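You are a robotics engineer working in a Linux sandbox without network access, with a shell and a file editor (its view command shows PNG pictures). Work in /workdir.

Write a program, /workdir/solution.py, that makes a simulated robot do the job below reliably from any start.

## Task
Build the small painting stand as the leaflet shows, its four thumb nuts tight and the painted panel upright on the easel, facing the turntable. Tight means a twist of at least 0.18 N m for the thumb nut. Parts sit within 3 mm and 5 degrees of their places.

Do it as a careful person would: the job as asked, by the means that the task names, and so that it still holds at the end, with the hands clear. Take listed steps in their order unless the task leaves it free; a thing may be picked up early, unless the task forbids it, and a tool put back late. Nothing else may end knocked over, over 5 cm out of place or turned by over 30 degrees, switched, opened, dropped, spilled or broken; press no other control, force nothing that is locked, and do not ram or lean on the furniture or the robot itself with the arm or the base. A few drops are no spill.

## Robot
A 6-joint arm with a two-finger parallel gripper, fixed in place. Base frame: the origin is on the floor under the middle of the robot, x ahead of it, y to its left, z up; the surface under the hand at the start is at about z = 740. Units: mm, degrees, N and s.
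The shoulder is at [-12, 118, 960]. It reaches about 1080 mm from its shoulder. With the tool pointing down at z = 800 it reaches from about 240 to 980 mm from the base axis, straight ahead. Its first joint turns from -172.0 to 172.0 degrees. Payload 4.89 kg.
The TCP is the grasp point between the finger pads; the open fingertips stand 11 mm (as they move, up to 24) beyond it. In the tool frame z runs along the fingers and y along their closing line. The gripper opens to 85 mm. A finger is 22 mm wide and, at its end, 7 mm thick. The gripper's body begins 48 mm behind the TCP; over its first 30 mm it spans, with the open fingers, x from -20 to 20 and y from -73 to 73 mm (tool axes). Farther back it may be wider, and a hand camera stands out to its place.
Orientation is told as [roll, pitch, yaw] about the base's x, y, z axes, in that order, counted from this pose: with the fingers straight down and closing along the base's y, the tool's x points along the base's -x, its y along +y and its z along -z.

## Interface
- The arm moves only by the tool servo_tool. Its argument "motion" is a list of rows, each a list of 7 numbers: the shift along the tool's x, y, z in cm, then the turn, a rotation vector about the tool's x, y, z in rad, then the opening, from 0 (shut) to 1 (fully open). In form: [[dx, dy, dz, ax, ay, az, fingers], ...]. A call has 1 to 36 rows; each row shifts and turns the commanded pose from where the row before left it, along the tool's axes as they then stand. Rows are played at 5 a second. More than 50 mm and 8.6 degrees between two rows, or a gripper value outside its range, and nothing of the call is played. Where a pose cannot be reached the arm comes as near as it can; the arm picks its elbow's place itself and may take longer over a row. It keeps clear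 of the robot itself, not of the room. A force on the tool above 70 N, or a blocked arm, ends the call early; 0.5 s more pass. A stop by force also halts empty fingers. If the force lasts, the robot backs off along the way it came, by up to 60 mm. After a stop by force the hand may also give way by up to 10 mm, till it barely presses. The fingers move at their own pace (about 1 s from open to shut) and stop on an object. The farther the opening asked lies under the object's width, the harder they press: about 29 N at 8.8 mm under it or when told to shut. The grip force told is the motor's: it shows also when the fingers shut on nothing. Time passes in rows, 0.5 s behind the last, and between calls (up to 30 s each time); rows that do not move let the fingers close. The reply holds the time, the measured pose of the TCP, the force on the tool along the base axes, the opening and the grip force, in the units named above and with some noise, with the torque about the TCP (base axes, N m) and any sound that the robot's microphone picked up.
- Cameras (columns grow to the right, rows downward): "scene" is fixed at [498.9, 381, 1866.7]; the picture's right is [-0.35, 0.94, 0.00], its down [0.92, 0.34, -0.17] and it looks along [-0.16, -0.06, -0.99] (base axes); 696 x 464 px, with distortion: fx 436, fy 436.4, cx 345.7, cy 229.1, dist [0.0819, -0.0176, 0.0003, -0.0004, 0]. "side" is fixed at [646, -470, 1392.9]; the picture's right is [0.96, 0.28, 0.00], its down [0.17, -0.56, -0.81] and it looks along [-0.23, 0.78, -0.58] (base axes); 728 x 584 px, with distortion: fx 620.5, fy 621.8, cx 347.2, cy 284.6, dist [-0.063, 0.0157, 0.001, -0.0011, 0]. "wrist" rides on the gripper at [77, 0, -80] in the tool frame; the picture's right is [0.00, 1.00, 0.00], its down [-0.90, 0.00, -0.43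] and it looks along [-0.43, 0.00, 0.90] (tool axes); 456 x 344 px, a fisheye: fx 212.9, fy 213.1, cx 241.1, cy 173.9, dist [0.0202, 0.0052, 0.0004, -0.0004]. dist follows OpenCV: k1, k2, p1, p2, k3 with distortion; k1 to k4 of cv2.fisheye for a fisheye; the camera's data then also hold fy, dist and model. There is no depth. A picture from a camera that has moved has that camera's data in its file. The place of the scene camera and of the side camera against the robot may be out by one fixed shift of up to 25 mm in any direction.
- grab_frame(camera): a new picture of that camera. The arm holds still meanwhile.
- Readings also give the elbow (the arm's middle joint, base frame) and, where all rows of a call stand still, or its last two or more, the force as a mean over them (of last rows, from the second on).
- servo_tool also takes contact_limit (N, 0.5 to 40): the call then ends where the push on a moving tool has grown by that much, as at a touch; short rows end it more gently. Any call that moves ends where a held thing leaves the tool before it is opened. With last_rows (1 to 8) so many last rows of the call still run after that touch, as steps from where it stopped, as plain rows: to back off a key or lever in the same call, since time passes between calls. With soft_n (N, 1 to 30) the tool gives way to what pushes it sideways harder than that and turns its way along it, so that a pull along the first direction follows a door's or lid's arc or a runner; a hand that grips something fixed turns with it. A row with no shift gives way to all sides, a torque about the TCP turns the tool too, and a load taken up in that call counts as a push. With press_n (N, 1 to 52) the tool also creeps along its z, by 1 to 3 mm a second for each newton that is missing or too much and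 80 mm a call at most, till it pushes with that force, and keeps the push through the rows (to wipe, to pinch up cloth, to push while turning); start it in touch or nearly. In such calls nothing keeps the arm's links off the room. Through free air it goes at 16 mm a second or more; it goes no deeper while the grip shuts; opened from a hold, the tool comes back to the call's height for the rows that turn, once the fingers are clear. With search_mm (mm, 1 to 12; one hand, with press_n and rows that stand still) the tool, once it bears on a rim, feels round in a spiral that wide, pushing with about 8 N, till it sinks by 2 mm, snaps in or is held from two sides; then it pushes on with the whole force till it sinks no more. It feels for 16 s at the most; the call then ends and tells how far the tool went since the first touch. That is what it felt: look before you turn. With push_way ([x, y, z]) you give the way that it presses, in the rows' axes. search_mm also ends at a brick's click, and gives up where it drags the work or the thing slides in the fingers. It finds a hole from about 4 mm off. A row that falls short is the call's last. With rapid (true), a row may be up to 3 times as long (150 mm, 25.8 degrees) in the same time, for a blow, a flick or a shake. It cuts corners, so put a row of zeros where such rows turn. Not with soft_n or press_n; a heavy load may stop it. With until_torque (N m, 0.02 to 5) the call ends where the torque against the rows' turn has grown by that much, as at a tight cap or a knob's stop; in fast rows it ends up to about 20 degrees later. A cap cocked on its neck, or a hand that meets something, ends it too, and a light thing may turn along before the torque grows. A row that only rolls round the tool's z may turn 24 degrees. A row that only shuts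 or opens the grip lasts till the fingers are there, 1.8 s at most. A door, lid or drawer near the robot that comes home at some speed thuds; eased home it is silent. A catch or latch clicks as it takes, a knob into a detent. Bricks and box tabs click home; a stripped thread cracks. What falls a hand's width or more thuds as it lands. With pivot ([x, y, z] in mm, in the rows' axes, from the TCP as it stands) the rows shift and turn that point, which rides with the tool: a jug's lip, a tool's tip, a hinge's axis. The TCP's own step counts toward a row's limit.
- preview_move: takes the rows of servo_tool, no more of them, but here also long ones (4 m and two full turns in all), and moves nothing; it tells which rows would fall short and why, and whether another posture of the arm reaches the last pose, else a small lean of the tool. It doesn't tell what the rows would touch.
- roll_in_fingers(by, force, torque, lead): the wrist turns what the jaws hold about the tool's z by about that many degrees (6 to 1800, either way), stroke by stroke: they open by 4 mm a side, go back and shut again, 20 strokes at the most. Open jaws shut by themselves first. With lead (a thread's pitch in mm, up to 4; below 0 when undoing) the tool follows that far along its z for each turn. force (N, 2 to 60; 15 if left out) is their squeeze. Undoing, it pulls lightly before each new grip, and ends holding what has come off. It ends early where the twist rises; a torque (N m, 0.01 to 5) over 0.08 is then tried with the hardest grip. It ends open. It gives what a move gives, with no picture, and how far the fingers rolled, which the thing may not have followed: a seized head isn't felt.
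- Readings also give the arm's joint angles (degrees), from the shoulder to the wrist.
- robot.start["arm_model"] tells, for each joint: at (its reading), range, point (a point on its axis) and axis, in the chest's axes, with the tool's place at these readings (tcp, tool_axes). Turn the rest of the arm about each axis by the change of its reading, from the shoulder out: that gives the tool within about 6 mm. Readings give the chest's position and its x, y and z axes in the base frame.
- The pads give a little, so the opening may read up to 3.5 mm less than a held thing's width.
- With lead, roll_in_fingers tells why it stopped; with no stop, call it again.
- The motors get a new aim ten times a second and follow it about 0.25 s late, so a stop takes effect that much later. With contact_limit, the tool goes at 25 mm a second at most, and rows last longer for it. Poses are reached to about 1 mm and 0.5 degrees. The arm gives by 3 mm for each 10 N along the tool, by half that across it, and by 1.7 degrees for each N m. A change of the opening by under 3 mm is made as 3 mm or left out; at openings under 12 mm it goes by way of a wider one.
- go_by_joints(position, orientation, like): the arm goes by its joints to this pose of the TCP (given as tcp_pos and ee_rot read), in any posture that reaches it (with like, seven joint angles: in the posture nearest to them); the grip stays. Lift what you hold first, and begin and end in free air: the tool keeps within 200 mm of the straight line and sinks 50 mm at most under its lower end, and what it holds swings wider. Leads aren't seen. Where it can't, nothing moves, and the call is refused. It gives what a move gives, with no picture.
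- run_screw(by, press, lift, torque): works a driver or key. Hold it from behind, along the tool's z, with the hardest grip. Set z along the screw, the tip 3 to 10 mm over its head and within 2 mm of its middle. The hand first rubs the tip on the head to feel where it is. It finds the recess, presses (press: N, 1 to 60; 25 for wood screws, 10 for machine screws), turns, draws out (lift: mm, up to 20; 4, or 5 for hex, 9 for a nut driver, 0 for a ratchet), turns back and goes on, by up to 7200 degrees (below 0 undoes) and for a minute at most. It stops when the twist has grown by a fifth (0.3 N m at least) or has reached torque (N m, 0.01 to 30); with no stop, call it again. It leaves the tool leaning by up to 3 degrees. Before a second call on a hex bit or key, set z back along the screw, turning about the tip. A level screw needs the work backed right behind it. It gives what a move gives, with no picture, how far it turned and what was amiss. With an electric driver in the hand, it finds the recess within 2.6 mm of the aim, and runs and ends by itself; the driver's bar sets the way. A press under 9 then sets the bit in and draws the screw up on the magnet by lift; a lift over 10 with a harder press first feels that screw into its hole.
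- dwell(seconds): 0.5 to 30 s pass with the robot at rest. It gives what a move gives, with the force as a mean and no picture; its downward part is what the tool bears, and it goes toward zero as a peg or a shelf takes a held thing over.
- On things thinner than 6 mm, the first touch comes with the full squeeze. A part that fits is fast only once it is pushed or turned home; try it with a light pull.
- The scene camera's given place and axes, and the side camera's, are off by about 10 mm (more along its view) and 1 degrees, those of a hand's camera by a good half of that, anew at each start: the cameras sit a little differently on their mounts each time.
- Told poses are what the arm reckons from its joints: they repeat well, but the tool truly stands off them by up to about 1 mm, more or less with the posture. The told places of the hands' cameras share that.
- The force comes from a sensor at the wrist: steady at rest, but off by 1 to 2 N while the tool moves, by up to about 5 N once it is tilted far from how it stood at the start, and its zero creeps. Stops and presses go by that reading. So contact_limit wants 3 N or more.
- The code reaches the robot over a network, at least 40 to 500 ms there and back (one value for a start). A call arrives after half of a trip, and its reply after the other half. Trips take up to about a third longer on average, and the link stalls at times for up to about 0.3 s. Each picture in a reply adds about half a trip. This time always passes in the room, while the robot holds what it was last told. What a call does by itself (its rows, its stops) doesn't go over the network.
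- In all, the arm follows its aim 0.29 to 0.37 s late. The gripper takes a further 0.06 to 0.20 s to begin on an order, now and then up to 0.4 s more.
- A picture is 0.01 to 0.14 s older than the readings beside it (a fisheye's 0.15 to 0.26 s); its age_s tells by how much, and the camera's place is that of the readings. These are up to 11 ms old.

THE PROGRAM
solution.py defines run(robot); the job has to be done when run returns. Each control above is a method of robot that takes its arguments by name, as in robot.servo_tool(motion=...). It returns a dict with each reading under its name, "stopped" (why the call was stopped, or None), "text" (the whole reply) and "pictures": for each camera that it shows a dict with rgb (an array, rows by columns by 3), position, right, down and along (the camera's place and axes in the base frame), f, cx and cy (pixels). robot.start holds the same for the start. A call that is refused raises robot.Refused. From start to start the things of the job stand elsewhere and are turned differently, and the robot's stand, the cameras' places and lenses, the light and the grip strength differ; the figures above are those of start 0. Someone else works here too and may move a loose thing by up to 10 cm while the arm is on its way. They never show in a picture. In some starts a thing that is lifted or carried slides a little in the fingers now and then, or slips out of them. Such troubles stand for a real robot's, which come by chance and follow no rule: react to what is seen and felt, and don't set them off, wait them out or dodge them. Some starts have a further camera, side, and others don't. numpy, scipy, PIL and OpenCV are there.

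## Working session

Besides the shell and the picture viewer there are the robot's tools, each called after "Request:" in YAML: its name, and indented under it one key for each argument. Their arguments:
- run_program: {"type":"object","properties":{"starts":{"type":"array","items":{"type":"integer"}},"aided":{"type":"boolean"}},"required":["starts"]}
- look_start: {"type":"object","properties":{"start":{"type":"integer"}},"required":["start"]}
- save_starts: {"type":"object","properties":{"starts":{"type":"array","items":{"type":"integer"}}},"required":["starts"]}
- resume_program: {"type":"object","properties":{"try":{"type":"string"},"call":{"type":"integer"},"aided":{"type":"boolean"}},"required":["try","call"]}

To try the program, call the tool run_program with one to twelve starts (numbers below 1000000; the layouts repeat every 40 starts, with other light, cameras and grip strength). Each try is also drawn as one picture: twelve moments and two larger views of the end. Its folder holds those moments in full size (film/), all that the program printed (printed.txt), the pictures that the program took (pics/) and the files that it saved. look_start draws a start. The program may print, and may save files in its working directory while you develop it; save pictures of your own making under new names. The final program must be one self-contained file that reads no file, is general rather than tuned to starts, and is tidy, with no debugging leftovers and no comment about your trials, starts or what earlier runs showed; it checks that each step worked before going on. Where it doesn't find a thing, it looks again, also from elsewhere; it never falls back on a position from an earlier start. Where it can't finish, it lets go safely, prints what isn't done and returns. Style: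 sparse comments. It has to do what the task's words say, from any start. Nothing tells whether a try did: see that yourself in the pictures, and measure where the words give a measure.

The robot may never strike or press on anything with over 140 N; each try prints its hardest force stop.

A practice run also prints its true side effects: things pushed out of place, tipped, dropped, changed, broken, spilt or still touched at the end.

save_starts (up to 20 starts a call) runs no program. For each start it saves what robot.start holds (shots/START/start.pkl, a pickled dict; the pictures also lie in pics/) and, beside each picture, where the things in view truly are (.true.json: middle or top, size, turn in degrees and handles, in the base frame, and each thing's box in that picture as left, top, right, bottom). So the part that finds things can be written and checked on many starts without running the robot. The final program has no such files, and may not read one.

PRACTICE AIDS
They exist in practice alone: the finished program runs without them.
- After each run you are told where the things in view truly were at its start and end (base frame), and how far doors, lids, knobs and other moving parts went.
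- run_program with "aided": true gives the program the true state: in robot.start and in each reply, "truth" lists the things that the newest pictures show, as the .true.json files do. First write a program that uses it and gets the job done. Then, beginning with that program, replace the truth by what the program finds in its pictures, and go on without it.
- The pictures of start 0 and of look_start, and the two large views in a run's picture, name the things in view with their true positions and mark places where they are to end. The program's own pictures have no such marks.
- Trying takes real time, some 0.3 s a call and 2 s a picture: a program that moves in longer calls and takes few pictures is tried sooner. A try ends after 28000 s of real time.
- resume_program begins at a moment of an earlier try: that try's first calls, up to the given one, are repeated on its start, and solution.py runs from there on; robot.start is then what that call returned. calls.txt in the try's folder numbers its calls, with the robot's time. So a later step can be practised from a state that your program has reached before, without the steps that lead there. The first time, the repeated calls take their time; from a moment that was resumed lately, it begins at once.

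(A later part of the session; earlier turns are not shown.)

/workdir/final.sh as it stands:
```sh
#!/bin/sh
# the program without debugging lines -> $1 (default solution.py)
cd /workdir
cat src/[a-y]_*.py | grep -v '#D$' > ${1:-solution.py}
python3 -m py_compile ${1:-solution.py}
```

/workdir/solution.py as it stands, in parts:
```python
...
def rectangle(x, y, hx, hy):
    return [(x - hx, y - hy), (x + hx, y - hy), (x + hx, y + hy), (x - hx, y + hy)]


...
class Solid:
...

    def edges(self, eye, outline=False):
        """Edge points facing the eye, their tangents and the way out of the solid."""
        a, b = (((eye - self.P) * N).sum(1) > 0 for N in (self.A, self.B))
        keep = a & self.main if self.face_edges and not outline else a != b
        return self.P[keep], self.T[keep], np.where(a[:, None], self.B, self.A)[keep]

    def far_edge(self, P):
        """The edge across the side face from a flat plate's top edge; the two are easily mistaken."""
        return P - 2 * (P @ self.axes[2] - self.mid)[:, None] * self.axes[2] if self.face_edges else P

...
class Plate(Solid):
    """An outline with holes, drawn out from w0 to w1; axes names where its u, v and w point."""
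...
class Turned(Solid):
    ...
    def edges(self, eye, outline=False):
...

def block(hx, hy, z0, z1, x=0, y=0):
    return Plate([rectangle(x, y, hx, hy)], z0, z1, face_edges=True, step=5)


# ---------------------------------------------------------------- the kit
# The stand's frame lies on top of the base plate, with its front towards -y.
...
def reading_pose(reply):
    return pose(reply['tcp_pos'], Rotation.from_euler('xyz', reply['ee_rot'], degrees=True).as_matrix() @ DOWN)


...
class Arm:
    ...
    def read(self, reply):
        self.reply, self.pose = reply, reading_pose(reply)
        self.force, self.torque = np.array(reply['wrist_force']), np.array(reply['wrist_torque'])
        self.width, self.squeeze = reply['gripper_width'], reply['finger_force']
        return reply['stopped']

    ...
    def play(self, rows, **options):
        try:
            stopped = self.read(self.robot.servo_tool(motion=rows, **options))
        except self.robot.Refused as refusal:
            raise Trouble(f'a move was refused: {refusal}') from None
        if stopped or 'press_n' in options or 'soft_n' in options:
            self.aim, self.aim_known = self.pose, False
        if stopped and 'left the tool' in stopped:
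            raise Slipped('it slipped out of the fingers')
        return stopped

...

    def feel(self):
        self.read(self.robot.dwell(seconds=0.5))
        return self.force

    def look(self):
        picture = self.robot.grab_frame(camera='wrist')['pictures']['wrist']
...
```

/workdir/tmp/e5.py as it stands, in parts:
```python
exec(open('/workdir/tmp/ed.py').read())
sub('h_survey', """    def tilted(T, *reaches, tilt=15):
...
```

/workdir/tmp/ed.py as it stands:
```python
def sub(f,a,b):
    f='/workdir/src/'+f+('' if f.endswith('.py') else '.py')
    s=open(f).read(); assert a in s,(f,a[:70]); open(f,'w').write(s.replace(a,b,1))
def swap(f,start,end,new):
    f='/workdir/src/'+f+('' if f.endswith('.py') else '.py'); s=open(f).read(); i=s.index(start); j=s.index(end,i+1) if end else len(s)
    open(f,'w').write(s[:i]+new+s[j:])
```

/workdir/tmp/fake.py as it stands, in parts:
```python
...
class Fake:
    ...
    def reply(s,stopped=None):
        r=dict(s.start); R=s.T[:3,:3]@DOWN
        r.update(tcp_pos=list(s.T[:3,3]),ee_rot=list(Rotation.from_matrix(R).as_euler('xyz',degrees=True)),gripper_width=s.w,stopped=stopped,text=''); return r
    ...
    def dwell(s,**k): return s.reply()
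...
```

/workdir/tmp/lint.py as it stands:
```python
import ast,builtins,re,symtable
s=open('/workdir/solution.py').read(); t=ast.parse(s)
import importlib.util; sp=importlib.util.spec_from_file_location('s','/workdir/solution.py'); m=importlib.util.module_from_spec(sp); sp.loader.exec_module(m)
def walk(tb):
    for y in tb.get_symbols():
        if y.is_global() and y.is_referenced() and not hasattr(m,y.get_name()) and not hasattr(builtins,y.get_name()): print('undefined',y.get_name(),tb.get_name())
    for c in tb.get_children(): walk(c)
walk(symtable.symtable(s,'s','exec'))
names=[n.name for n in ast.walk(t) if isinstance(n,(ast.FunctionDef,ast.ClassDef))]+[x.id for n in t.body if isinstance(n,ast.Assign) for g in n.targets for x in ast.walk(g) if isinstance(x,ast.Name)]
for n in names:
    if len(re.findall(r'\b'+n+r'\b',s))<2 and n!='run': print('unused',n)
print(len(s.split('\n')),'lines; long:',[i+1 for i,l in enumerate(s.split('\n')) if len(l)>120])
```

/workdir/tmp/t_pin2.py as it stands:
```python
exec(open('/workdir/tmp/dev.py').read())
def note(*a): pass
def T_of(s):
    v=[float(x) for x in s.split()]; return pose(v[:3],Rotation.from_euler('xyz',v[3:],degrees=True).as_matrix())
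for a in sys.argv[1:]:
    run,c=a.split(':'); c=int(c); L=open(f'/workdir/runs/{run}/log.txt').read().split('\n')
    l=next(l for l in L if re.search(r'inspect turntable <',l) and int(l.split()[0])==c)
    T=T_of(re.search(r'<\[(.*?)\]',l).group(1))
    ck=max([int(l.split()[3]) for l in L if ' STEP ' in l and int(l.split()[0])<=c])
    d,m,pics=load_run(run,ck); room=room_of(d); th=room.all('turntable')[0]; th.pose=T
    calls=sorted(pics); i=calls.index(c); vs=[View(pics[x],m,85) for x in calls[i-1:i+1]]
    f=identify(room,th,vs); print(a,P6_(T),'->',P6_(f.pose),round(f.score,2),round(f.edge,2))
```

```bash
cd /workdir && grep -n "outline" src/[a-y]_*.py; grep -n "\.edges(" src/[a-y]_*.py; cat > tmp/e6.py <<'EOF'
exec(open('/workdir/tmp/ed.py').read())
sub('a_geom', """

def block(hx, hy, z0, z1, x=0, y=0):
    return Plate([rectangle(x, y, hx, hy)], z0, z1, face_edges=True, step=5)
""", "")
sub('a_geom', "def edges(self, eye, outline=False):", "def edges(self, eye):")
sub('a_geom', "def edges(self, eye, outline=False):", "def edges(self, eye):")
sub('a_geom', "if self.face_edges and not outline else", "if self.face_edges else")
sub('g_arm', """        self.reply, self.pose = reply, reading_pose(reply)
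        self.force, self.torque = np.array(reply['wrist_force']), np.array(reply['wrist_torque'])
        self.width, self.squeeze = reply['gripper_width'], reply['finger_force']
""", """        self.reply, self.pose, self.width = reply, reading_pose(reply), reply['gripper_width']
        self.force, self.torque, self.squeeze = np.array(reply['wrist_force']), np.array(reply['wrist_torque']), reply['finger_force']  #D
""")
sub('g_arm', """    def feel(self):
        self.read(self.robot.dwell(seconds=0.5))
        return self.force

""", "")
sub('g_arm', "if stopped or 'press_n' in options or 'soft_n' in options:", "if stopped or 'press_n' in options:")
EOF
python3 tmp/e6.py && ./final.sh && python3 tmp/lint.py && sed -n '232,248p' solution.py && python3 tmp/t_pin2.py 032_start160:668 && cp -r src/. tmp/src_bak11/ && cp solution.py tmp/final_033.py
```

```text
src/a_geom.py:117:    """Signed distance to a flat outline with holes."""
src/a_geom.py:120:        outline = np.array(loops[0], float)
src/a_geom.py:121:        self.cell = max(0.25, np.ptp(outline, axis=0).max() / 600)
src/a_geom.py:122:        self.low, self.high = outline.min(0) - 12, outline.max(0) + 12
src/a_geom.py:145:    def edges(self, eye, outline=False):
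src/a_geom.py:148:        keep = a & self.main if self.face_edges and not outline else a != b
src/a_geom.py:167:    """An outline with holes, drawn out from w0 to w1; axes names where its u, v and w point."""
src/a_geom.py:223:    def edges(self, eye, outline=False):
src/d_vision.py:10:GLOSSY = ('cup', 'dish')  # they mirror the table, which softens their outlines
src/e_scan.py:50:        """The places and turns where the part's outline suits the colours best, as (score, pose)."""
src/h_survey.py:37:    """Enters the table's outline, the leaflets that stand on it and the wall behind it."""
src/a_geom.py:224:        found = [super().edges(eye)]
src/d_vision.py:133:        P, along, out = shape.edges(apply(inv(T), self.camera[:3, 3]))
src/h_survey.py:82:    facing = sum(len(shape.edges(apply(inv(fit.pose), m.view.camera[:3, 3]))[0]) for m in fit.matches)
undefined sx top
undefined sy top
undefined x top
undefined y top
undefined s top
undefined z top
undefined kind top
2179 lines; long: []
                    frame = np.array([(np.cos(a), np.sin(a), 0), Z])
                    found.append([line @ frame] + [np.tile(v @ frame, (count, 1)) for v in (unit(q - p), n)])
        return [np.vstack(v) for v in zip(*found)]

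    def distance(self, P):
        return self.section.distance(np.stack([np.hypot(P[..., 0], P[..., 1]), P[..., 2]], -1))


# ---------------------------------------------------------------- the kit
# The stand's frame lies on top of the base plate, with its front towards -y.

CORNERS = [(sx * 70, sy * 90) for sx in (1, -1) for sy in (1, -1)]
DECK_TOP, RING_TOP = 34, 40
THREAD, STUD = 6, 13  # how far the thread and the stud stand above a nut's seat
NUT_SEATS = [(x, y, RING_TOP if x > 0 else DECK_TOP) for x, y in CORNERS]
CHEEK_Y, EASEL_LEAN = 62.0, 12.0

032_start160:668 [113.6 463.9 739.7   0.    0.   -1.1] -> [113.57 463.93 739.66  -0.    -0.    -1.52] 0.68 0.88
```

Request:
run_program:
  starts: [161,162,163,164,165,166,167,168,169,170,171,172]

```text
start 161: the program ran to its end; ended at 1785 s after 686 calls; force stops 0; side effects: none; picture: runs/033_start161/film.png
truly, at the start (base frame, mm): steel base plate middle [348.0, 407.0, 772.0], turned 132.0 degrees; truss rib middle [448.0, 267.0, 768.0], turned -45.0 degrees; truss rib middle [476.0, 238.0, 768.0], turned -45.0 degrees; deck plate middle [233.0, 607.0, 758.0], turned -53.0 degrees; ring arm middle [627.0, 117.0, 757.0], turned -47.0 degrees; easel cheek middle [508.0, 214.0, 812.0], turned -45.0 degrees; easel cheek middle [537.0, 186.0, 812.0], turned -45.0 degrees; cross bar middle [602.0, 509.0, 751.0], turned 169.0 degrees; cross bar middle [506.0, 463.0, 751.0], turned 140.0 degrees; small turntable middle [133.0, 460.0, 750.0], turned -94.0 degrees; rinse cup middle [223.0, 907.0, 766.0], turned -149.0 degrees; palette dish middle [322.0, 792.0, 749.0], turned -114.0 degrees; painted panel middle [632.0, 366.0, 834.0], turned -45.0 degrees; thumb nut middle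 [78.0, 817.0, 753.0], turned 45.0 degrees; thumb nut middle [149.0, 776.0, 760.0], turned 95.0 degrees; thumb nut middle [75.0, 498.0, 748.0], turned 47.0 degrees
truly, at the end (base frame, mm): steel base plate middle [348.0, 406.0, 772.0], turned 131.0 degrees; truss rib middle [302.0, 459.0, 761.0], turned -49.0 degrees; truss rib middle [394.0, 353.0, 761.0], turned -49.0 degrees; deck plate middle [347.0, 405.0, 781.0], turned 131.0 degrees; ring arm middle [281.0, 481.0, 787.0], turned 131.0 degrees; easel cheek middle [269.0, 401.0, 839.0], turned 131.0 degrees; easel cheek middle [332.0, 328.0, 839.0], turned 131.0 degrees; cross bar middle [279.0, 345.0, 824.0], turned -49.0 degrees; cross bar middle [292.0, 358.0, 896.0], turned -49.0 degrees; small turntable middle [391.0, 443.0, 787.0], turned -111.0 degrees; rinse cup middle [301.0, 518.0, 790.0], turned 177.0 degrees; palette dish middle [245.0, 462.0, 794.0], turned -118.0 degrees; painted panel middle [305.0, 370.0, 882.0], turned 131.0 degrees; thumb nut middle [326.0, 294.0, 793.0], turned 174.0 degrees; thumb nut middle [234.0, 400.0, 798.0], turned 43.0 degrees; thumb nut middle [462.0, 413.0, 793.0], turned 22.0 degrees
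The painting stand is built.

start 162: the program ran to its end; ended at 2212 s after 1117 calls; force stops 0; side effects: none; picture: runs/033_start162/film.png
truly, at the start (base frame, mm): steel base plate middle [436.0, 350.0, 772.0], turned 25.0 degrees; truss rib middle [448.0, 125.0, 768.0], turned -45.0 degrees; truss rib middle [476.0, 97.0, 768.0], turned -45.0 degrees; deck plate middle [220.0, 471.0, 758.0], turned -40.0 degrees; ring arm middle [745.0, 118.0, 757.0], turned -38.0 degrees; easel cheek middle [508.0, 73.0, 812.0], turned -45.0 degrees; easel cheek middle [537.0, 45.0, 812.0], turned -45.0 degrees; cross bar middle [625.0, 361.0, 751.0], turned 138.0 degrees; cross bar middle [699.0, 283.0, 751.0], turned 24.0 degrees; small turntable middle [391.0, 558.0, 750.0], turned 116.0 degrees; rinse cup middle [223.0, 778.0, 766.0], turned 73.0 degrees; palette dish middle [139.0, 629.0, 762.0], turned -45.0 degrees; painted panel middle [632.0, 225.0, 834.0], turned -45.0 degrees; thumb nut middle [-4.0, 436.0, 748.0], turned -171.0 degrees; thumb nut middle [36.0, 405.0, 748.0], turned 95.0 degrees; thumb nut middle [319.0, 644.0, 748.0], turned 38.0 degrees
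truly, at the end (base frame, mm): steel base plate middle [435.0, 350.0, 772.0], turned 25.0 degrees; truss rib middle [498.0, 379.0, 761.0], turned 25.0 degrees; truss rib middle [371.0, 320.0, 761.0], turned -155.0 degrees; deck plate middle [434.0, 350.0, 781.0], turned 25.0 degrees; ring arm middle [526.0, 393.0, 787.0], turned 25.0 degrees; easel cheek middle [364.0, 387.0, 839.0], turned 25.0 degrees; easel cheek middle [452.0, 427.0, 839.0], turned 25.0 degrees; cross bar middle [404.0, 416.0, 896.0], turned -155.0 degrees; cross bar middle [396.0, 433.0, 824.0], turned -155.0 degrees; small turntable middle [458.0, 297.0, 787.0], turned 96.0 degrees; rinse cup middle [556.0, 363.0, 790.0], turned 29.0 degrees; palette dish middle [517.0, 433.0, 794.0], turned -80.0 degrees; painted panel middle [410.0, 400.0, 882.0], turned 25.0 degrees; thumb nut middle [334.0, 402.0, 793.0], turned 168.0 degrees; thumb nut middle [536.0, 297.0, 798.0], turned 7.0 degrees; thumb nut middle [461.0, 461.0, 798.0], turned -14.0 degrees
The painting stand is built.

start 163: the program ran to its end; ended at 1690 s after 725 calls; force stops 0; side effects: none; picture: runs/033_start163/film.png
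truly, at the start (base frame, mm): steel base plate middle [348.0, 415.0, 772.0], turned -65.0 degrees; truss rib middle [389.0, 233.0, 768.0], turned -48.0 degrees; truss rib middle [415.0, 203.0, 768.0], turned -48.0 degrees; deck plate middle [195.0, 585.0, 758.0], turned -45.0 degrees; ring arm middle [600.0, 99.0, 757.0], turned -37.0 degrees; easel cheek middle [447.0, 178.0, 812.0], turned -48.0 degrees; easel cheek middle [473.0, 148.0, 812.0], turned -48.0 degrees; cross bar middle [598.0, 442.0, 751.0], turned 158.0 degrees; cross bar middle [544.0, 292.0, 762.0], turned -48.0 degrees; small turntable middle [277.0, 744.0, 750.0], turned -74.0 degrees; rinse cup middle [348.0, 693.0, 766.0], turned -126.0 degrees; palette dish middle [269.0, 871.0, 757.0], turned -18.0 degrees; painted panel middle [578.0, 323.0, 834.0], turned -48.0 degrees; thumb nut middle [52.0, 515.0, 748.0], turned -13.0 degrees; thumb nut middle [102.0, 742.0, 760.0], turned 143.0 degrees; thumb nut middle [192.0, 332.0, 748.0], turned 178.0 degrees
truly, at the end (base frame, mm): steel base plate middle [348.0, 414.0, 772.0], turned -65.0 degrees; truss rib middle [377.0, 351.0, 761.0], turned -65.0 degrees; truss rib middle [318.0, 478.0, 761.0], turned -65.0 degrees; deck plate middle [348.0, 415.0, 781.0], turned -65.0 degrees; ring arm middle [391.0, 323.0, 787.0], turned -65.0 degrees; easel cheek middle [384.0, 484.0, 839.0], turned -65.0 degrees; easel cheek middle [424.0, 397.0, 839.0], turned -65.0 degrees; cross bar middle [430.0, 453.0, 824.0], turned -65.0 degrees; cross bar middle [414.0, 445.0, 896.0], turned 115.0 degrees; small turntable middle [295.0, 390.0, 787.0], turned -94.0 degrees; rinse cup middle [361.0, 292.0, 790.0], turned -146.0 degrees; palette dish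 middle [431.0, 331.0, 794.0], turned -20.0 degrees; painted panel middle [398.0, 438.0, 882.0], turned -65.0 degrees; thumb nut middle [459.0, 388.0, 798.0], turned -96.0 degrees; thumb nut middle [400.0, 515.0, 793.0], turned 104.0 degrees; thumb nut middle [236.0, 440.0, 793.0], turned 158.0 degrees
The painting stand is built.

start 164: the program ran to its end; ended at 1489 s after 699 calls; force stops 0; side effects: none; picture: runs/033_start164/film.png
truly, at the start (base frame, mm): steel base plate middle [368.0, 485.0, 772.0], turned -53.0 degrees; truss rib middle [439.0, 322.0, 768.0], turned -37.0 degrees; truss rib middle [471.0, 298.0, 768.0], turned -37.0 degrees; deck plate middle [268.0, 676.0, 758.0], turned -48.0 degrees; ring arm middle [757.0, 285.0, 757.0], turned -59.0 degrees; easel cheek middle [506.0, 279.0, 812.0], turned -37.0 degrees; easel cheek middle [538.0, 254.0, 812.0], turned -37.0 degrees; cross bar middle [618.0, 557.0, 751.0], turned -66.0 degrees; cross bar middle [519.0, 676.0, 751.0], turned 127.0 degrees; small turntable middle [91.0, 756.0, 754.0], turned -45.0 degrees; rinse cup middle [303.0, 882.0, 766.0], turned 31.0 degrees; palette dish middle [141.0, 805.0, 762.0], turned -45.0 degrees; painted panel middle [608.0, 446.0, 834.0], turned -37.0 degrees; thumb nut middle [148.0, 495.0, 748.0], turned 60.0 degrees; thumb nut middle [56.0, 590.0, 748.0], turned -59.0 degrees; thumb nut middle [43.0, 656.0, 760.0], turned 10.0 degrees
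truly, at the end (base frame, mm): steel base plate middle [368.0, 485.0, 772.0], turned -53.0 degrees; truss rib middle [409.0, 429.0, 761.0], turned -53.0 degrees; truss rib middle [326.0, 542.0, 761.0], turned -53.0 degrees; deck plate middle [368.0, 486.0, 781.0], turned -53.0 degrees; ring arm middle [428.0, 405.0, 787.0], turned -53.0 degrees; easel cheek middle [447.0, 484.0, 839.0], turned -53.0 degrees; easel cheek middle [389.0, 561.0, 839.0], turned -53.0 degrees; cross bar middle [441.0, 540.0, 824.0], turned -53.0 degrees; cross bar middle [427.0, 529.0, 896.0], turned 127.0 degrees; small turntable middle [322.0, 450.0, 787.0], turned -84.0 degrees; rinse cup middle [404.0, 369.0, 790.0], turned -7.0 degrees; palette dish middle [465.0, 422.0, 794.0], turned -68.0 degrees; painted panel middle [411.0, 519.0, 882.0], turned -53.0 degrees; thumb nut middle [338.0, 375.0, 798.0], turned 2.0 degrees; thumb nut middle [254.0, 487.0, 793.0], turned -102.0 degrees; thumb nut middle [398.0, 595.0, 793.0], turned -47.0 degrees
The painting stand is built.

start 165: the program ran to its end; ended at 1536 s after 708 calls; force stops 0; side effects: none; picture: runs/033_start165/film.png
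truly, at the start (base frame, mm): steel base plate middle [485.0, 447.0, 772.0], turned -39.0 degrees; truss rib middle [554.0, 231.0, 768.0], turned -45.0 degrees; truss rib middle [582.0, 203.0, 768.0], turned -45.0 degrees; deck plate middle [347.0, 609.0, 758.0], turned -54.0 degrees; ring arm middle [821.0, 183.0, 757.0], turned -51.0 degrees; easel cheek middle [614.0, 179.0, 812.0], turned -45.0 degrees; easel cheek middle [643.0, 151.0, 812.0], turned -45.0 degrees; cross bar middle [585.0, 342.0, 751.0], turned -120.0 degrees; cross bar middle [421.0, 272.0, 751.0], turned -19.0 degrees; small turntable middle [170.0, 691.0, 754.0], turned -45.0 degrees; rinse cup middle [421.0, 787.0, 766.0], turned 64.0 degrees; palette dish middle [286.0, 820.0, 761.0], turned -162.0 degrees; painted panel middle [738.0, 331.0, 834.0], turned -45.0 degrees; thumb nut middle [206.0, 466.0, 748.0], turned 44.0 degrees; thumb nut middle [200.0, 771.0, 760.0], turned -89.0 degrees; thumb nut middle [376.0, 854.0, 748.0], turned -40.0 degrees
truly, at the end (base frame, mm): steel base plate middle [485.0, 447.0, 772.0], turned -39.0 degrees; truss rib middle [539.0, 402.0, 761.0], turned -39.0 degrees; truss rib middle [431.0, 491.0, 761.0], turned -39.0 degrees; deck plate middle [485.0, 447.0, 781.0], turned -39.0 degrees; ring arm middle [563.0, 384.0, 787.0], turned -39.0 degrees; easel cheek middle [487.0, 525.0, 839.0], turned -39.0 degrees; easel cheek middle [561.0, 465.0, 839.0], turned -39.0 degrees; cross bar middle [542.0, 518.0, 824.0], turned 141.0 degrees; cross bar middle [531.0, 503.0, 896.0], turned -39.0 degrees; small turntable middle [449.0, 402.0, 787.0], turned -92.0 degrees; rinse cup middle [550.0, 343.0, 790.0], turned 41.0 degrees; palette dish middle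 [595.0, 409.0, 794.0], turned -172.0 degrees; painted panel middle [519.0, 490.0, 882.0], turned -39.0 degrees; thumb nut middle [483.0, 333.0, 798.0], turned -13.0 degrees; thumb nut middle [487.0, 561.0, 793.0], turned -129.0 degrees; thumb nut middle [374.0, 421.0, 793.0], turned -64.0 degrees
The painting stand is built.

start 166: the program ran to its end; ended at 2021 s after 997 calls; force stops 0; side effects: none; picture: runs/033_start166/film.png
truly, at the start (base frame, mm): steel base plate middle [409.0, 537.0, 772.0], turned 32.0 degrees; truss rib middle [392.0, 283.0, 768.0], turned -43.0 degrees; truss rib middle [422.0, 256.0, 768.0], turned -43.0 degrees; deck plate middle [184.0, 645.0, 758.0], turned -50.0 degrees; ring arm middle [645.0, 225.0, 757.0], turned -46.0 degrees; easel cheek middle [455.0, 233.0, 812.0], turned -43.0 degrees; easel cheek middle [484.0, 206.0, 812.0], turned -43.0 degrees; cross bar middle [644.0, 457.0, 751.0], turned -56.0 degrees; cross bar middle [542.0, 356.0, 762.0], turned -43.0 degrees; small turntable middle [212.0, 925.0, 750.0], turned 170.0 degrees; rinse cup middle [94.0, 791.0, 778.0], turned -123.0 degrees; palette dish middle [103.0, 489.0, 749.0], turned 70.0 degrees; painted panel middle [573.0, 390.0, 834.0], turned -43.0 degrees; thumb nut middle [-77.0, 715.0, 748.0], turned 81.0 degrees; thumb nut middle [84.0, 885.0, 752.0], turned -94.0 degrees; thumb nut middle [180.0, 424.0, 748.0], turned 35.0 degrees
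truly, at the end (base frame, mm): steel base plate middle [409.0, 537.0, 772.0], turned 32.0 degrees; truss rib middle [468.0, 575.0, 761.0], turned 32.0 degrees; truss rib middle [349.0, 500.0, 761.0], turned 32.0 degrees; deck plate middle [408.0, 537.0, 781.0], turned 32.0 degrees; ring arm middle [494.0, 591.0, 787.0], turned 32.0 degrees; easel cheek middle [334.0, 564.0, 839.0], turned 32.0 degrees; easel cheek middle [416.0, 615.0, 839.0], turned 32.0 degrees; cross bar middle [359.0, 614.0, 824.0], turned -148.0 degrees; cross bar middle [369.0, 599.0, 896.0], turned 32.0 degrees; small turntable middle [439.0, 488.0, 787.0], turned 144.0 degrees; rinse cup middle [528.0, 565.0, 790.0], turned -166.0 degrees; palette dish middle [481.0, 629.0, 794.0], turned 41.0 degrees; painted panel middle [378.0, 583.0, 882.0], turned 32.0 degrees; thumb nut middle [301.0, 576.0, 793.0], turned -11.0 degrees; thumb nut middle [397.0, 423.0, 793.0], turned 177.0 degrees; thumb nut middle [516.0, 498.0, 798.0], turned -9.0 degrees
The painting stand is built.

start 167: the program ran to its end; ended at 1475 s after 653 calls; force stops 0; side effects: none; picture: runs/033_start167/film.png
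truly, at the start (base frame, mm): steel base plate middle [583.0, 29.0, 772.0], turned -90.0 degrees; truss rib middle [454.0, -169.0, 768.0], turned -90.0 degrees; truss rib middle [454.0, -209.0, 768.0], turned -90.0 degrees; deck plate middle [543.0, 237.0, 758.0], turned -87.0 degrees; ring arm middle [568.0, -403.0, 757.0], turned -94.0 degrees; easel cheek middle [460.0, -249.0, 812.0], turned -90.0 degrees; easel cheek middle [461.0, -289.0, 812.0], turned -90.0 degrees; cross bar middle [747.0, -255.0, 751.0], turned 169.0 degrees; cross bar middle [495.0, -110.0, 751.0], turned 145.0 degrees; small turntable middle [529.0, 404.0, 754.0], turned -92.0 degrees; rinse cup middle [735.0, 333.0, 766.0], turned 120.0 degrees; palette dish middle [667.0, 415.0, 761.0], turned -165.0 degrees; painted panel middle [655.0, -229.0, 834.0], turned -90.0 degrees; thumb nut middle [440.0, 367.0, 760.0], turned 177.0 degrees; thumb nut middle [376.0, 259.0, 748.0], turned 1.0 degrees; thumb nut middle [352.0, 431.0, 748.0], turned 106.0 degrees
truly, at the end (base frame, mm): steel base plate middle [582.0, 30.0, 772.0], turned -89.0 degrees; truss rib middle [583.0, -39.0, 761.0], turned -89.0 degrees; truss rib middle [581.0, 101.0, 761.0], turned -89.0 degrees; deck plate middle [582.0, 31.0, 781.0], turned -89.0 degrees; ring arm middle [584.0, -70.0, 787.0], turned -89.0 degrees; easel cheek middle [645.0, -16.0, 839.0], turned -89.0 degrees; easel cheek middle [643.0, 80.0, 839.0], turned -89.0 degrees; cross bar middle [655.0, 32.0, 896.0], turned 91.0 degrees; cross bar middle [673.0, 33.0, 824.0], turned -89.0 degrees; small turntable middle [524.0, 30.0, 787.0], turned -121.0 degrees; rinse cup middle [544.0, -85.0, 790.0], turned 74.0 degrees; palette dish middle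 [624.0, -78.0, 794.0], turned -177.0 degrees; painted panel middle [637.0, 33.0, 882.0], turned -89.0 degrees; thumb nut middle [673.0, -38.0, 798.0], turned 46.0 degrees; thumb nut middle [493.0, -41.0, 798.0], turned -61.0 degrees; thumb nut middle [671.0, 102.0, 793.0], turned 90.0 degrees
The painting stand is built.

start 168: the program ran to its end; ended at 1519 s after 722 calls; force stops 0; side effects: none; picture: runs/033_start168/film.png
truly, at the start (base frame, mm): steel base plate middle [342.0, 418.0, 772.0], turned 175.0 degrees; truss rib middle [371.0, 178.0, 768.0], turned -45.0 degrees; truss rib middle [399.0, 150.0, 768.0], turned -45.0 degrees; deck plate middle [153.0, 571.0, 758.0], turned -50.0 degrees; ring arm middle [630.0, 134.0, 757.0], turned -43.0 degrees; easel cheek middle [431.0, 126.0, 812.0], turned -45.0 degrees; easel cheek middle [459.0, 97.0, 812.0], turned -45.0 degrees; cross bar middle [319.0, 178.0, 743.0], turned -134.0 degrees; cross bar middle [551.0, 450.0, 751.0], turned 121.0 degrees; small turntable middle [18.0, 651.0, 754.0], turned -45.0 degrees; rinse cup middle [250.0, 710.0, 766.0], turned 127.0 degrees; palette dish middle [81.0, 795.0, 752.0], turned 81.0 degrees; painted panel middle [555.0, 277.0, 834.0], turned -45.0 degrees; thumb nut middle [120.0, 323.0, 748.0], turned -70.0 degrees; thumb nut middle [-47.0, 684.0, 748.0], turned 91.0 degrees; thumb nut middle [17.0, 420.0, 748.0], turned -155.0 degrees
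truly, at the end (base frame, mm): steel base plate middle [341.0, 418.0, 772.0], turned 175.0 degrees; truss rib middle [271.0, 424.0, 761.0], turned -5.0 degrees; truss rib middle [411.0, 412.0, 761.0], turned -5.0 degrees; deck plate middle [341.0, 417.0, 781.0], turned 175.0 degrees; ring arm middle [241.0, 426.0, 787.0], turned 175.0 degrees; easel cheek middle [287.0, 359.0, 839.0], turned 175.0 degrees; easel cheek middle [384.0, 351.0, 839.0], turned 175.0 degrees; cross bar middle [334.0, 344.0, 896.0], turned 175.0 degrees; cross bar middle [333.0, 326.0, 824.0], turned -5.0 degrees; small turntable middle [346.0, 474.0, 787.0], turned -80.0 degrees; rinse cup middle [229.0, 468.0, 790.0], turned 122.0 degrees; palette dish middle [228.0, 387.0, 794.0], turned 67.0 degrees; painted panel middle [335.0, 362.0, 882.0], turned 175.0 degrees; thumb nut middle [279.0, 514.0, 798.0], turned -123.0 degrees; thumb nut middle [419.0, 501.0, 793.0], turned 8.0 degrees; thumb nut middle [263.0, 334.0, 798.0], turned 133.0 degrees
The painting stand is built.

start 169: the program ran to its end; ended at 1458 s after 666 calls; force stops 0; side effects: none; picture: runs/033_start169/film.png
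truly, at the start (base frame, mm): steel base plate middle [415.0, 501.0, 772.0], turned 56.0 degrees; truss rib middle [459.0, 296.0, 768.0], turned -42.0 degrees; truss rib middle [489.0, 269.0, 768.0], turned -42.0 degrees; deck plate middle [225.0, 631.0, 758.0], turned -45.0 degrees; ring arm middle [683.0, 199.0, 757.0], turned -42.0 degrees; easel cheek middle [523.0, 247.0, 812.0], turned -42.0 degrees; easel cheek middle [553.0, 221.0, 812.0], turned -42.0 degrees; cross bar middle [580.0, 342.0, 762.0], turned -42.0 degrees; cross bar middle [320.0, 346.0, 751.0], turned 139.0 degrees; small turntable middle [322.0, 757.0, 750.0], turned -113.0 degrees; rinse cup middle [136.0, 812.0, 778.0], turned -112.0 degrees; palette dish middle [242.0, 912.0, 749.0], turned 63.0 degrees; painted panel middle [637.0, 406.0, 834.0], turned -42.0 degrees; thumb nut middle [71.0, 574.0, 748.0], turned 70.0 degrees; thumb nut middle [20.0, 745.0, 748.0], turned 142.0 degrees; thumb nut middle [60.0, 695.0, 760.0], turned -87.0 degrees
truly, at the end (base frame, mm): steel base plate middle [414.0, 501.0, 772.0], turned 56.0 degrees; truss rib middle [454.0, 559.0, 761.0], turned -124.0 degrees; truss rib middle [374.0, 443.0, 761.0], turned -124.0 degrees; deck plate middle [414.0, 501.0, 781.0], turned 55.0 degrees; ring arm middle [470.0, 584.0, 787.0], turned 55.0 degrees; easel cheek middle [390.0, 576.0, 839.0], turned 55.0 degrees; easel cheek middle [335.0, 497.0, 839.0], turned 55.0 degrees; cross bar middle [353.0, 542.0, 896.0], turned 55.0 degrees; cross bar middle [339.0, 553.0, 824.0], turned -125.0 degrees; small turntable middle [461.0, 468.0, 787.0], turned -132.0 degrees; rinse cup middle [512.0, 573.0, 790.0], turned -132.0 degrees; palette dish middle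 [443.0, 614.0, 794.0], turned 42.0 degrees; painted panel middle [368.0, 532.0, 882.0], turned 55.0 degrees; thumb nut middle [380.0, 610.0, 798.0], turned 9.0 degrees; thumb nut middle [300.0, 494.0, 793.0], turned 46.0 degrees; thumb nut middle [528.0, 508.0, 798.0], turned -166.0 degrees
The painting stand is built.

start 170: the program ran to its end; ended at 1544 s after 683 calls; force stops 0; side effects: none; picture: runs/033_start170/film.png
truly, at the start (base frame, mm): steel base plate middle [475.0, 457.0, 772.0], turned -49.0 degrees; truss rib middle [518.0, 196.0, 768.0], turned -45.0 degrees; truss rib middle [547.0, 168.0, 768.0], turned -45.0 degrees; deck plate middle [315.0, 577.0, 758.0], turned -44.0 degrees; ring arm middle [743.0, 112.0, 757.0], turned -45.0 degrees; easel cheek middle [579.0, 144.0, 812.0], turned -45.0 degrees; easel cheek middle [607.0, 115.0, 812.0], turned -45.0 degrees; cross bar middle [794.0, 323.0, 751.0], turned 5.0 degrees; cross bar middle [650.0, 30.0, 751.0], turned 141.0 degrees; small turntable middle [449.0, 660.0, 750.0], turned -50.0 degrees; rinse cup middle [400.0, 738.0, 766.0], turned 50.0 degrees; palette dish middle [274.0, 843.0, 761.0], turned 102.0 degrees; painted panel middle [703.0, 295.0, 834.0], turned -45.0 degrees; thumb nut middle [206.0, 448.0, 748.0], turned 153.0 degrees; thumb nut middle [144.0, 491.0, 748.0], turned 138.0 degrees; thumb nut middle [243.0, 393.0, 748.0], turned 61.0 degrees
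truly, at the end (base frame, mm): steel base plate middle [475.0, 458.0, 772.0], turned -49.0 degrees; truss rib middle [521.0, 405.0, 761.0], turned -49.0 degrees; truss rib middle [428.0, 511.0, 761.0], turned 131.0 degrees; deck plate middle [475.0, 458.0, 781.0], turned -49.0 degrees; ring arm middle [542.0, 382.0, 787.0], turned -49.0 degrees; easel cheek middle [554.0, 463.0, 839.0], turned -49.0 degrees; easel cheek middle [491.0, 535.0, 839.0], turned -49.0 degrees; cross bar middle [531.0, 506.0, 896.0], turned -48.0 degrees; cross bar middle [544.0, 518.0, 824.0], turned -49.0 degrees; small turntable middle [432.0, 419.0, 787.0], turned -69.0 degrees; rinse cup middle [522.0, 345.0, 790.0], turned 16.0 degrees; palette dish middle [578.0, 401.0, 794.0], turned 76.0 degrees; painted panel middle [516.0, 495.0, 882.0], turned -49.0 degrees; thumb nut middle [453.0, 346.0, 798.0], turned 113.0 degrees; thumb nut middle [496.0, 570.0, 793.0], turned 99.0 degrees; thumb nut middle [589.0, 464.0, 798.0], turned 23.0 degrees
The painting stand is built.

start 171: the program ran to its end; ended at 1532 s after 685 calls; force stops 0; side effects: none; picture: runs/033_start171/film.png
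truly, at the start (base frame, mm): steel base plate middle [477.0, 480.0, 772.0], turned 159.0 degrees; truss rib middle [516.0, 255.0, 768.0], turned -44.0 degrees; truss rib middle [545.0, 227.0, 768.0], turned -44.0 degrees; deck plate middle [260.0, 595.0, 758.0], turned -45.0 degrees; ring arm middle [735.0, 167.0, 757.0], turned -47.0 degrees; easel cheek middle [578.0, 204.0, 812.0], turned -44.0 degrees; easel cheek middle [607.0, 176.0, 812.0], turned -44.0 degrees; cross bar middle [639.0, 297.0, 762.0], turned -44.0 degrees; cross bar middle [667.0, 326.0, 762.0], turned -44.0 degrees; small turntable middle [122.0, 503.0, 750.0], turned 10.0 degrees; rinse cup middle [400.0, 740.0, 766.0], turned -50.0 degrees; palette dish middle [122.0, 685.0, 762.0], turned -67.0 degrees; painted panel middle [698.0, 359.0, 834.0], turned -44.0 degrees; thumb nut middle [202.0, 462.0, 748.0], turned -131.0 degrees; thumb nut middle [309.0, 777.0, 748.0], turned 178.0 degrees; thumb nut middle [-9.0, 565.0, 748.0], turned 160.0 degrees
truly, at the end (base frame, mm): steel base plate middle [476.0, 480.0, 772.0], turned 159.0 degrees; truss rib middle [411.0, 505.0, 761.0], turned -21.0 degrees; truss rib middle [541.0, 454.0, 761.0], turned -21.0 degrees; deck plate middle [476.0, 479.0, 781.0], turned 159.0 degrees; ring arm middle [382.0, 516.0, 787.0], turned 159.0 degrees; easel cheek middle [499.0, 404.0, 839.0], turned 159.0 degrees; easel cheek middle [409.0, 439.0, 839.0], turned 159.0 degrees; cross bar middle [444.0, 394.0, 824.0], turned -21.0 degrees; cross bar middle [450.0, 411.0, 896.0], turned -21.0 degrees; small turntable middle [497.0, 533.0, 787.0], turned -14.0 degrees; rinse cup middle [383.0, 559.0, 790.0], turned -56.0 degrees; palette dish middle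 [360.0, 482.0, 794.0], turned -55.0 degrees; painted panel middle [456.0, 428.0, 882.0], turned 159.0 degrees; thumb nut middle [378.0, 421.0, 798.0], turned -176.0 degrees; thumb nut middle [574.0, 539.0, 793.0], turned 159.0 degrees; thumb nut middle [443.0, 589.0, 798.0], turned 107.0 degrees
The painting stand is built.

start 172: the program ran to its end; ended at 2022 s after 942 calls; force stops 0; side effects: none; picture: runs/033_start172/film.png
truly, at the start (base frame, mm): steel base plate middle [386.0, 545.0, 772.0], turned 33.0 degrees; truss rib middle [380.0, 311.0, 768.0], turned -47.0 degrees; truss rib middle [407.0, 281.0, 768.0], turned -47.0 degrees; deck plate middle [191.0, 676.0, 758.0], turned -47.0 degrees; ring arm middle [639.0, 209.0, 757.0], turned -53.0 degrees; easel cheek middle [438.0, 256.0, 812.0], turned -47.0 degrees; easel cheek middle [466.0, 226.0, 812.0], turned -47.0 degrees; cross bar middle [505.0, 344.0, 762.0], turned -47.0 degrees; cross bar middle [616.0, 456.0, 751.0], turned -60.0 degrees; small turntable middle [324.0, 895.0, 750.0], turned 134.0 degrees; rinse cup middle [283.0, 808.0, 766.0], turned -35.0 degrees; palette dish middle [118.0, 487.0, 749.0], turned -5.0 degrees; painted panel middle [568.0, 402.0, 834.0], turned -47.0 degrees; thumb nut middle [217.0, 445.0, 748.0], turned 120.0 degrees; thumb nut middle [17.0, 584.0, 748.0], turned -19.0 degrees; thumb nut middle [323.0, 743.0, 748.0], turned -98.0 degrees
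truly, at the end (base frame, mm): steel base plate middle [385.0, 544.0, 772.0], turned 33.0 degrees; truss rib middle [443.0, 582.0, 761.0], turned 33.0 degrees; truss rib middle [326.0, 506.0, 761.0], turned 33.0 degrees; deck plate middle [384.0, 544.0, 781.0], turned 32.0 degrees; ring arm middle [469.0, 598.0, 787.0], turned 33.0 degrees; easel cheek middle [310.0, 571.0, 839.0], turned 32.0 degrees; easel cheek middle [391.0, 622.0, 839.0], turned 32.0 degrees; cross bar middle [335.0, 621.0, 824.0], turned 32.0 degrees; cross bar middle [345.0, 605.0, 896.0], turned -148.0 degrees; small turntable middle [415.0, 495.0, 787.0], turned 110.0 degrees; rinse cup middle [503.0, 572.0, 790.0], turned -64.0 degrees; palette dish middle [455.0, 637.0, 794.0], turned -32.0 degrees; painted panel middle [353.0, 590.0, 882.0], turned 32.0 degrees; thumb nut middle [395.0, 657.0, 798.0], turned 93.0 degrees; thumb nut middle [492.0, 506.0, 798.0], turned -79.0 degrees; thumb nut middle [375.0, 430.0, 793.0], turned -147.0 degrees
The painting stand is built.
```

```bash
cd /workdir && cmp solution.py tmp/final_033.py && ls runs/033_start162 && head -5 runs/033_start162/calls.txt | cut -c1-300 && grep -n "until_torque" runs/033_start162/calls.txt | tail -3 | cut -c1-400
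cat > tmp/meas.py <<'EOF'
import numpy as np
# base, rib, rib, deck, ring, cheek, cheek, bar, bar, turntable, cup, dish, panel, nut, nut, nut: x y z turn
E={
161:"348 406 772 131;302 459 761 -49;394 353 761 -49;347 405 781 131;281 481 787 131;269 401 839 131;332 328 839 131;279 345 824 -49;292 358 896 -49;391 443 787 0;301 518 790 0;245 462 794 0;305 370 882 131;326 294 793 0;234 400 798 0;462 413 793 0",
162:"435 350 772 25;498 379 761 25;371 320 761 -155;434 350 781 25;526 393 787 25;364 387 839 25;452 427 839 25;404 416 896 -155;396 433 824 -155;458 297 787 0;556 363 790 0;517 433 794 0;410 400 882 25;334 402 793 0;536 297 798 0;461 461 798 0",
163:"348 414 772 -65;377 351 761 -65;318 478 761 -65;348 415 781 -65;391 323 787 -65;384 484 839 -65;424 397 839 -65;430 453 824 -65;414 445 896 115;295 390 787 0;361 292 790 0;431 331 794 0;398 438 882 -65;459 388 798 0;400 515 793 0;236 440 793 0",
164:"368 485 772 -53;409 429 761 -53;326 542 761 -53;368 486 781 -53;428 405 787 -53;447 484 839 -53;389 561 839 -53;441 540 824 -53;427 529 896 127;322 450 787 0;404 369 790 0;465 422 794 0;411 519 882 -53;338 375 798 0;254 487 793 0;398 595 793 0",
165:"485 447 772 -39;539 402 761 -39;431 491 761 -39;485 447 781 -39;563 384 787 -39;487 525 839 -39;561 465 839 -39;542 518 824 141;531 503 896 -39;449 402 787 0;550 343 790 0;595 409 794 0;519 490 882 -39;483 333 798 0;487 561 793 0;374 421 793 0",
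166:"409 537 772 32;468 575 761 32;349 500 761 32;408 537 781 32;494 591 787 32;334 564 839 32;416 615 839 32;359 614 824 -148;369 599 896 32;439 488 787 0;528 565 790 0;481 629 794 0;378 583 882 32;301 576 793 0;397 423 793 0;516 498 798 0",
167:"582 30 772 -89;583 -39 761 -89;581 101 761 -89;582 31 781 -89;584 -70 787 -89;645 -16 839 -89;643 80 839 -89;655 32 896 91;673 33 824 -89;524 30 787 0;544 -85 790 0;624 -78 794 0;637 33 882 -89;673 -38 798 0;493 -41 798 0;671 102 793 0",
168:"341 418 772 175;271 424 761 -5;411 412 761 -5;341 417 781 175;241 426 787 175;287 359 839 175;384 351 839 175;334 344 896 175;333 326 824 -5;346 474 787 0;229 468 790 0;228 387 794 0;335 362 882 175;279 514 798 0;419 501 793 0;263 334 798 0",
169:"414 501 772 56;454 559 761 -124;374 443 761 -124;414 501 781 55;470 584 787 55;390 576 839 55;335 497 839 55;353 542 896 55;339 553 824 -125;461 468 787 0;512 573 790 0;443 614 794 0;368 532 882 55;380 610 798 0;300 494 793 0;528 508 798 0",
170:"475 458 772 -49;521 405 761 -49;428 511 761 131;475 458 781 -49;542 382 787 -49;554 463 839 -49;491 535 839 -49;531 506 896 -48;544 518 824 -49;432 419 787 0;522 345 790 0;578 401 794 0;516 495 882 -49;453 346 798 0;496 570 793 0;589 464 798 0",
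171:"476 480 772 159;411 505 761 -21;541 454 761 -21;476 479 781 159;382 516 787 159;499 404 839 159;409 439 839 159;444 394 824 -21;450 411 896 -21;497 533 787 0;383 559 790 0;360 482 794 0;456 428 882 159;378 421 798 0;574 539 793 0;443 589 798 0",
172:"385 544 772 33;443 582 761 33;326 506 761 33;384 544 781 32;469 598 787 33;310 571 839 32;391 622 839 32;335 621 824 32;345 605 896 -148;415 495 787 0;503 572 790 0;455 637 794 0;353 590 882 32;395 657 798 0;492 506 798 0;375 430 793 0"}
N='base rib rib deck ring cheek cheek bar bar turntable cup dish panel nut nut nut'.split()
W={'rib':[(70,0,761),(-70,0,761)],'deck':[(0,0,781)],'ring':[(101,0,787)],'cheek':[(48,62,839),(-48,62,839)],'bar':[(0,90.9,824),(0,72.5,896)],'turntable':[(0,-58,787)],'cup':[(116,-40,790)],'dish':[(110,40,794)],'panel':[(0,54.5,882)],'nut':[(70,90,798),(70,-90,798),(-70,90,793),(-70,-90,793)]}
for s,t in E.items():
    A=np.array([[float(v) for v in r.split()] for r in t.split(';')]); a=np.radians(A[[0,3],3].mean()); R=np.array([[np.cos(a),np.sin(a)],[-np.sin(a),np.cos(a)]])
    out=[];ang=0
    for n,r in list(zip(N,A))[1:]:
        p=np.r_[R@(r[:2]-A[0,:2]),r[2]]; out.append((min(np.linalg.norm(p-w) for w in W[n]),n))
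        per=180 if n in('rib','bar') else 360
        if n not in('turntable','cup','dish','nut'): ang=max(ang,abs((r[3]-A[0,3]+per/2)%per-per/2))
    print(s,'worst %.1f mm (%s)'%max(out),'turn',ang,'panel %.1f'%out[11][0])
EOF
python3 tmp/meas.py
```

```text
calls.txt
film
film.png
pics
printed.txt
solution.py
1 0.2 s grab_frame
2 2.5 s go_by_joints
3 5.8 s servo_tool
4 6.0 s grab_frame
5 11.3 s servo_tool
161 worst 2.1 mm (cup) turn 0 panel 1.9
162 worst 2.1 mm (panel) turn 0 panel 2.1
163 worst 1.1 mm (panel) turn 0 panel 1.1
164 worst 2.0 mm (cup) turn 0 panel 1.3
165 worst 1.0 mm (rib) turn 0 panel 0.7
166 worst 2.1 mm (panel) turn 0 panel 2.1
167 worst 2.1 mm (panel) turn 0 panel 2.1
168 worst 2.1 mm (panel) turn 0 panel 2.1
169 worst 1.3 mm (bar) turn 1.0 panel 1.1
170 worst 1.4 mm (bar) turn 1.0 panel 1.3
171 worst 1.3 mm (bar) turn 0 panel 1.2
172 worst 2.7 mm (panel) turn 1.0 panel 2.7
```

```bash
cd /workdir && ls runs/033_start162/film | head -20; python3 - <<'EOF'
import cv2,glob,numpy as np
ims=[]
for s in range(161,173):
    fs=sorted(glob.glob(f'/workdir/runs/033_start{s}/pics/*_wrist.png'),key=lambda f:int(f.split('/')[-1].split('_')[0]))
    print(s,len(fs),fs[-1].split('/')[-1])
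    im=cv2.imread(fs[-3])[20:300,70:410].copy(); cv2.putText(im,str(s),(4,22),0,0.8,(0,255,255),2); ims.append(im)
cv2.imwrite('/workdir/tmp/a.png',np.vstack([np.hstack(ims[i:i+4]) for i in (0,4,8)]))
ims=[]
for s in range(161,173):
    fs=sorted(glob.glob(f'/workdir/runs/033_start{s}/pics/*_wrist.png'),key=lambda f:int(f.split('/')[-1].split('_')[0]))
    im=cv2.imread(fs[-1])[20:300,70:410].copy(); cv2.putText(im,str(s),(4,22),0,0.8,(0,255,255),2); ims.append(im)
cv2.imwrite('/workdir/tmp/b.png',np.vstack([np.hstack(ims[i:i+4]) for i in (0,4,8)]))
EOF
```

```text
00_0s.png
01_52s.png
02_138s.png
03_231s.png
04_358s.png
05_560s.png
06_767s.png
07_996s.png
08_1224s.png
09_1509s.png
10_1860s.png
11_2212s.png
161 113 746_wrist.png
162 114 1182_wrist.png
163 111 785_wrist.png
164 111 756_wrist.png
165 109 765_wrist.png
166 113 1060_wrist.png
167 106 711_wrist.png
168 111 780_wrist.png
169 104 722_wrist.png
170 106 739_wrist.png
171 114 741_wrist.png
172 110 1005_wrist.png
```

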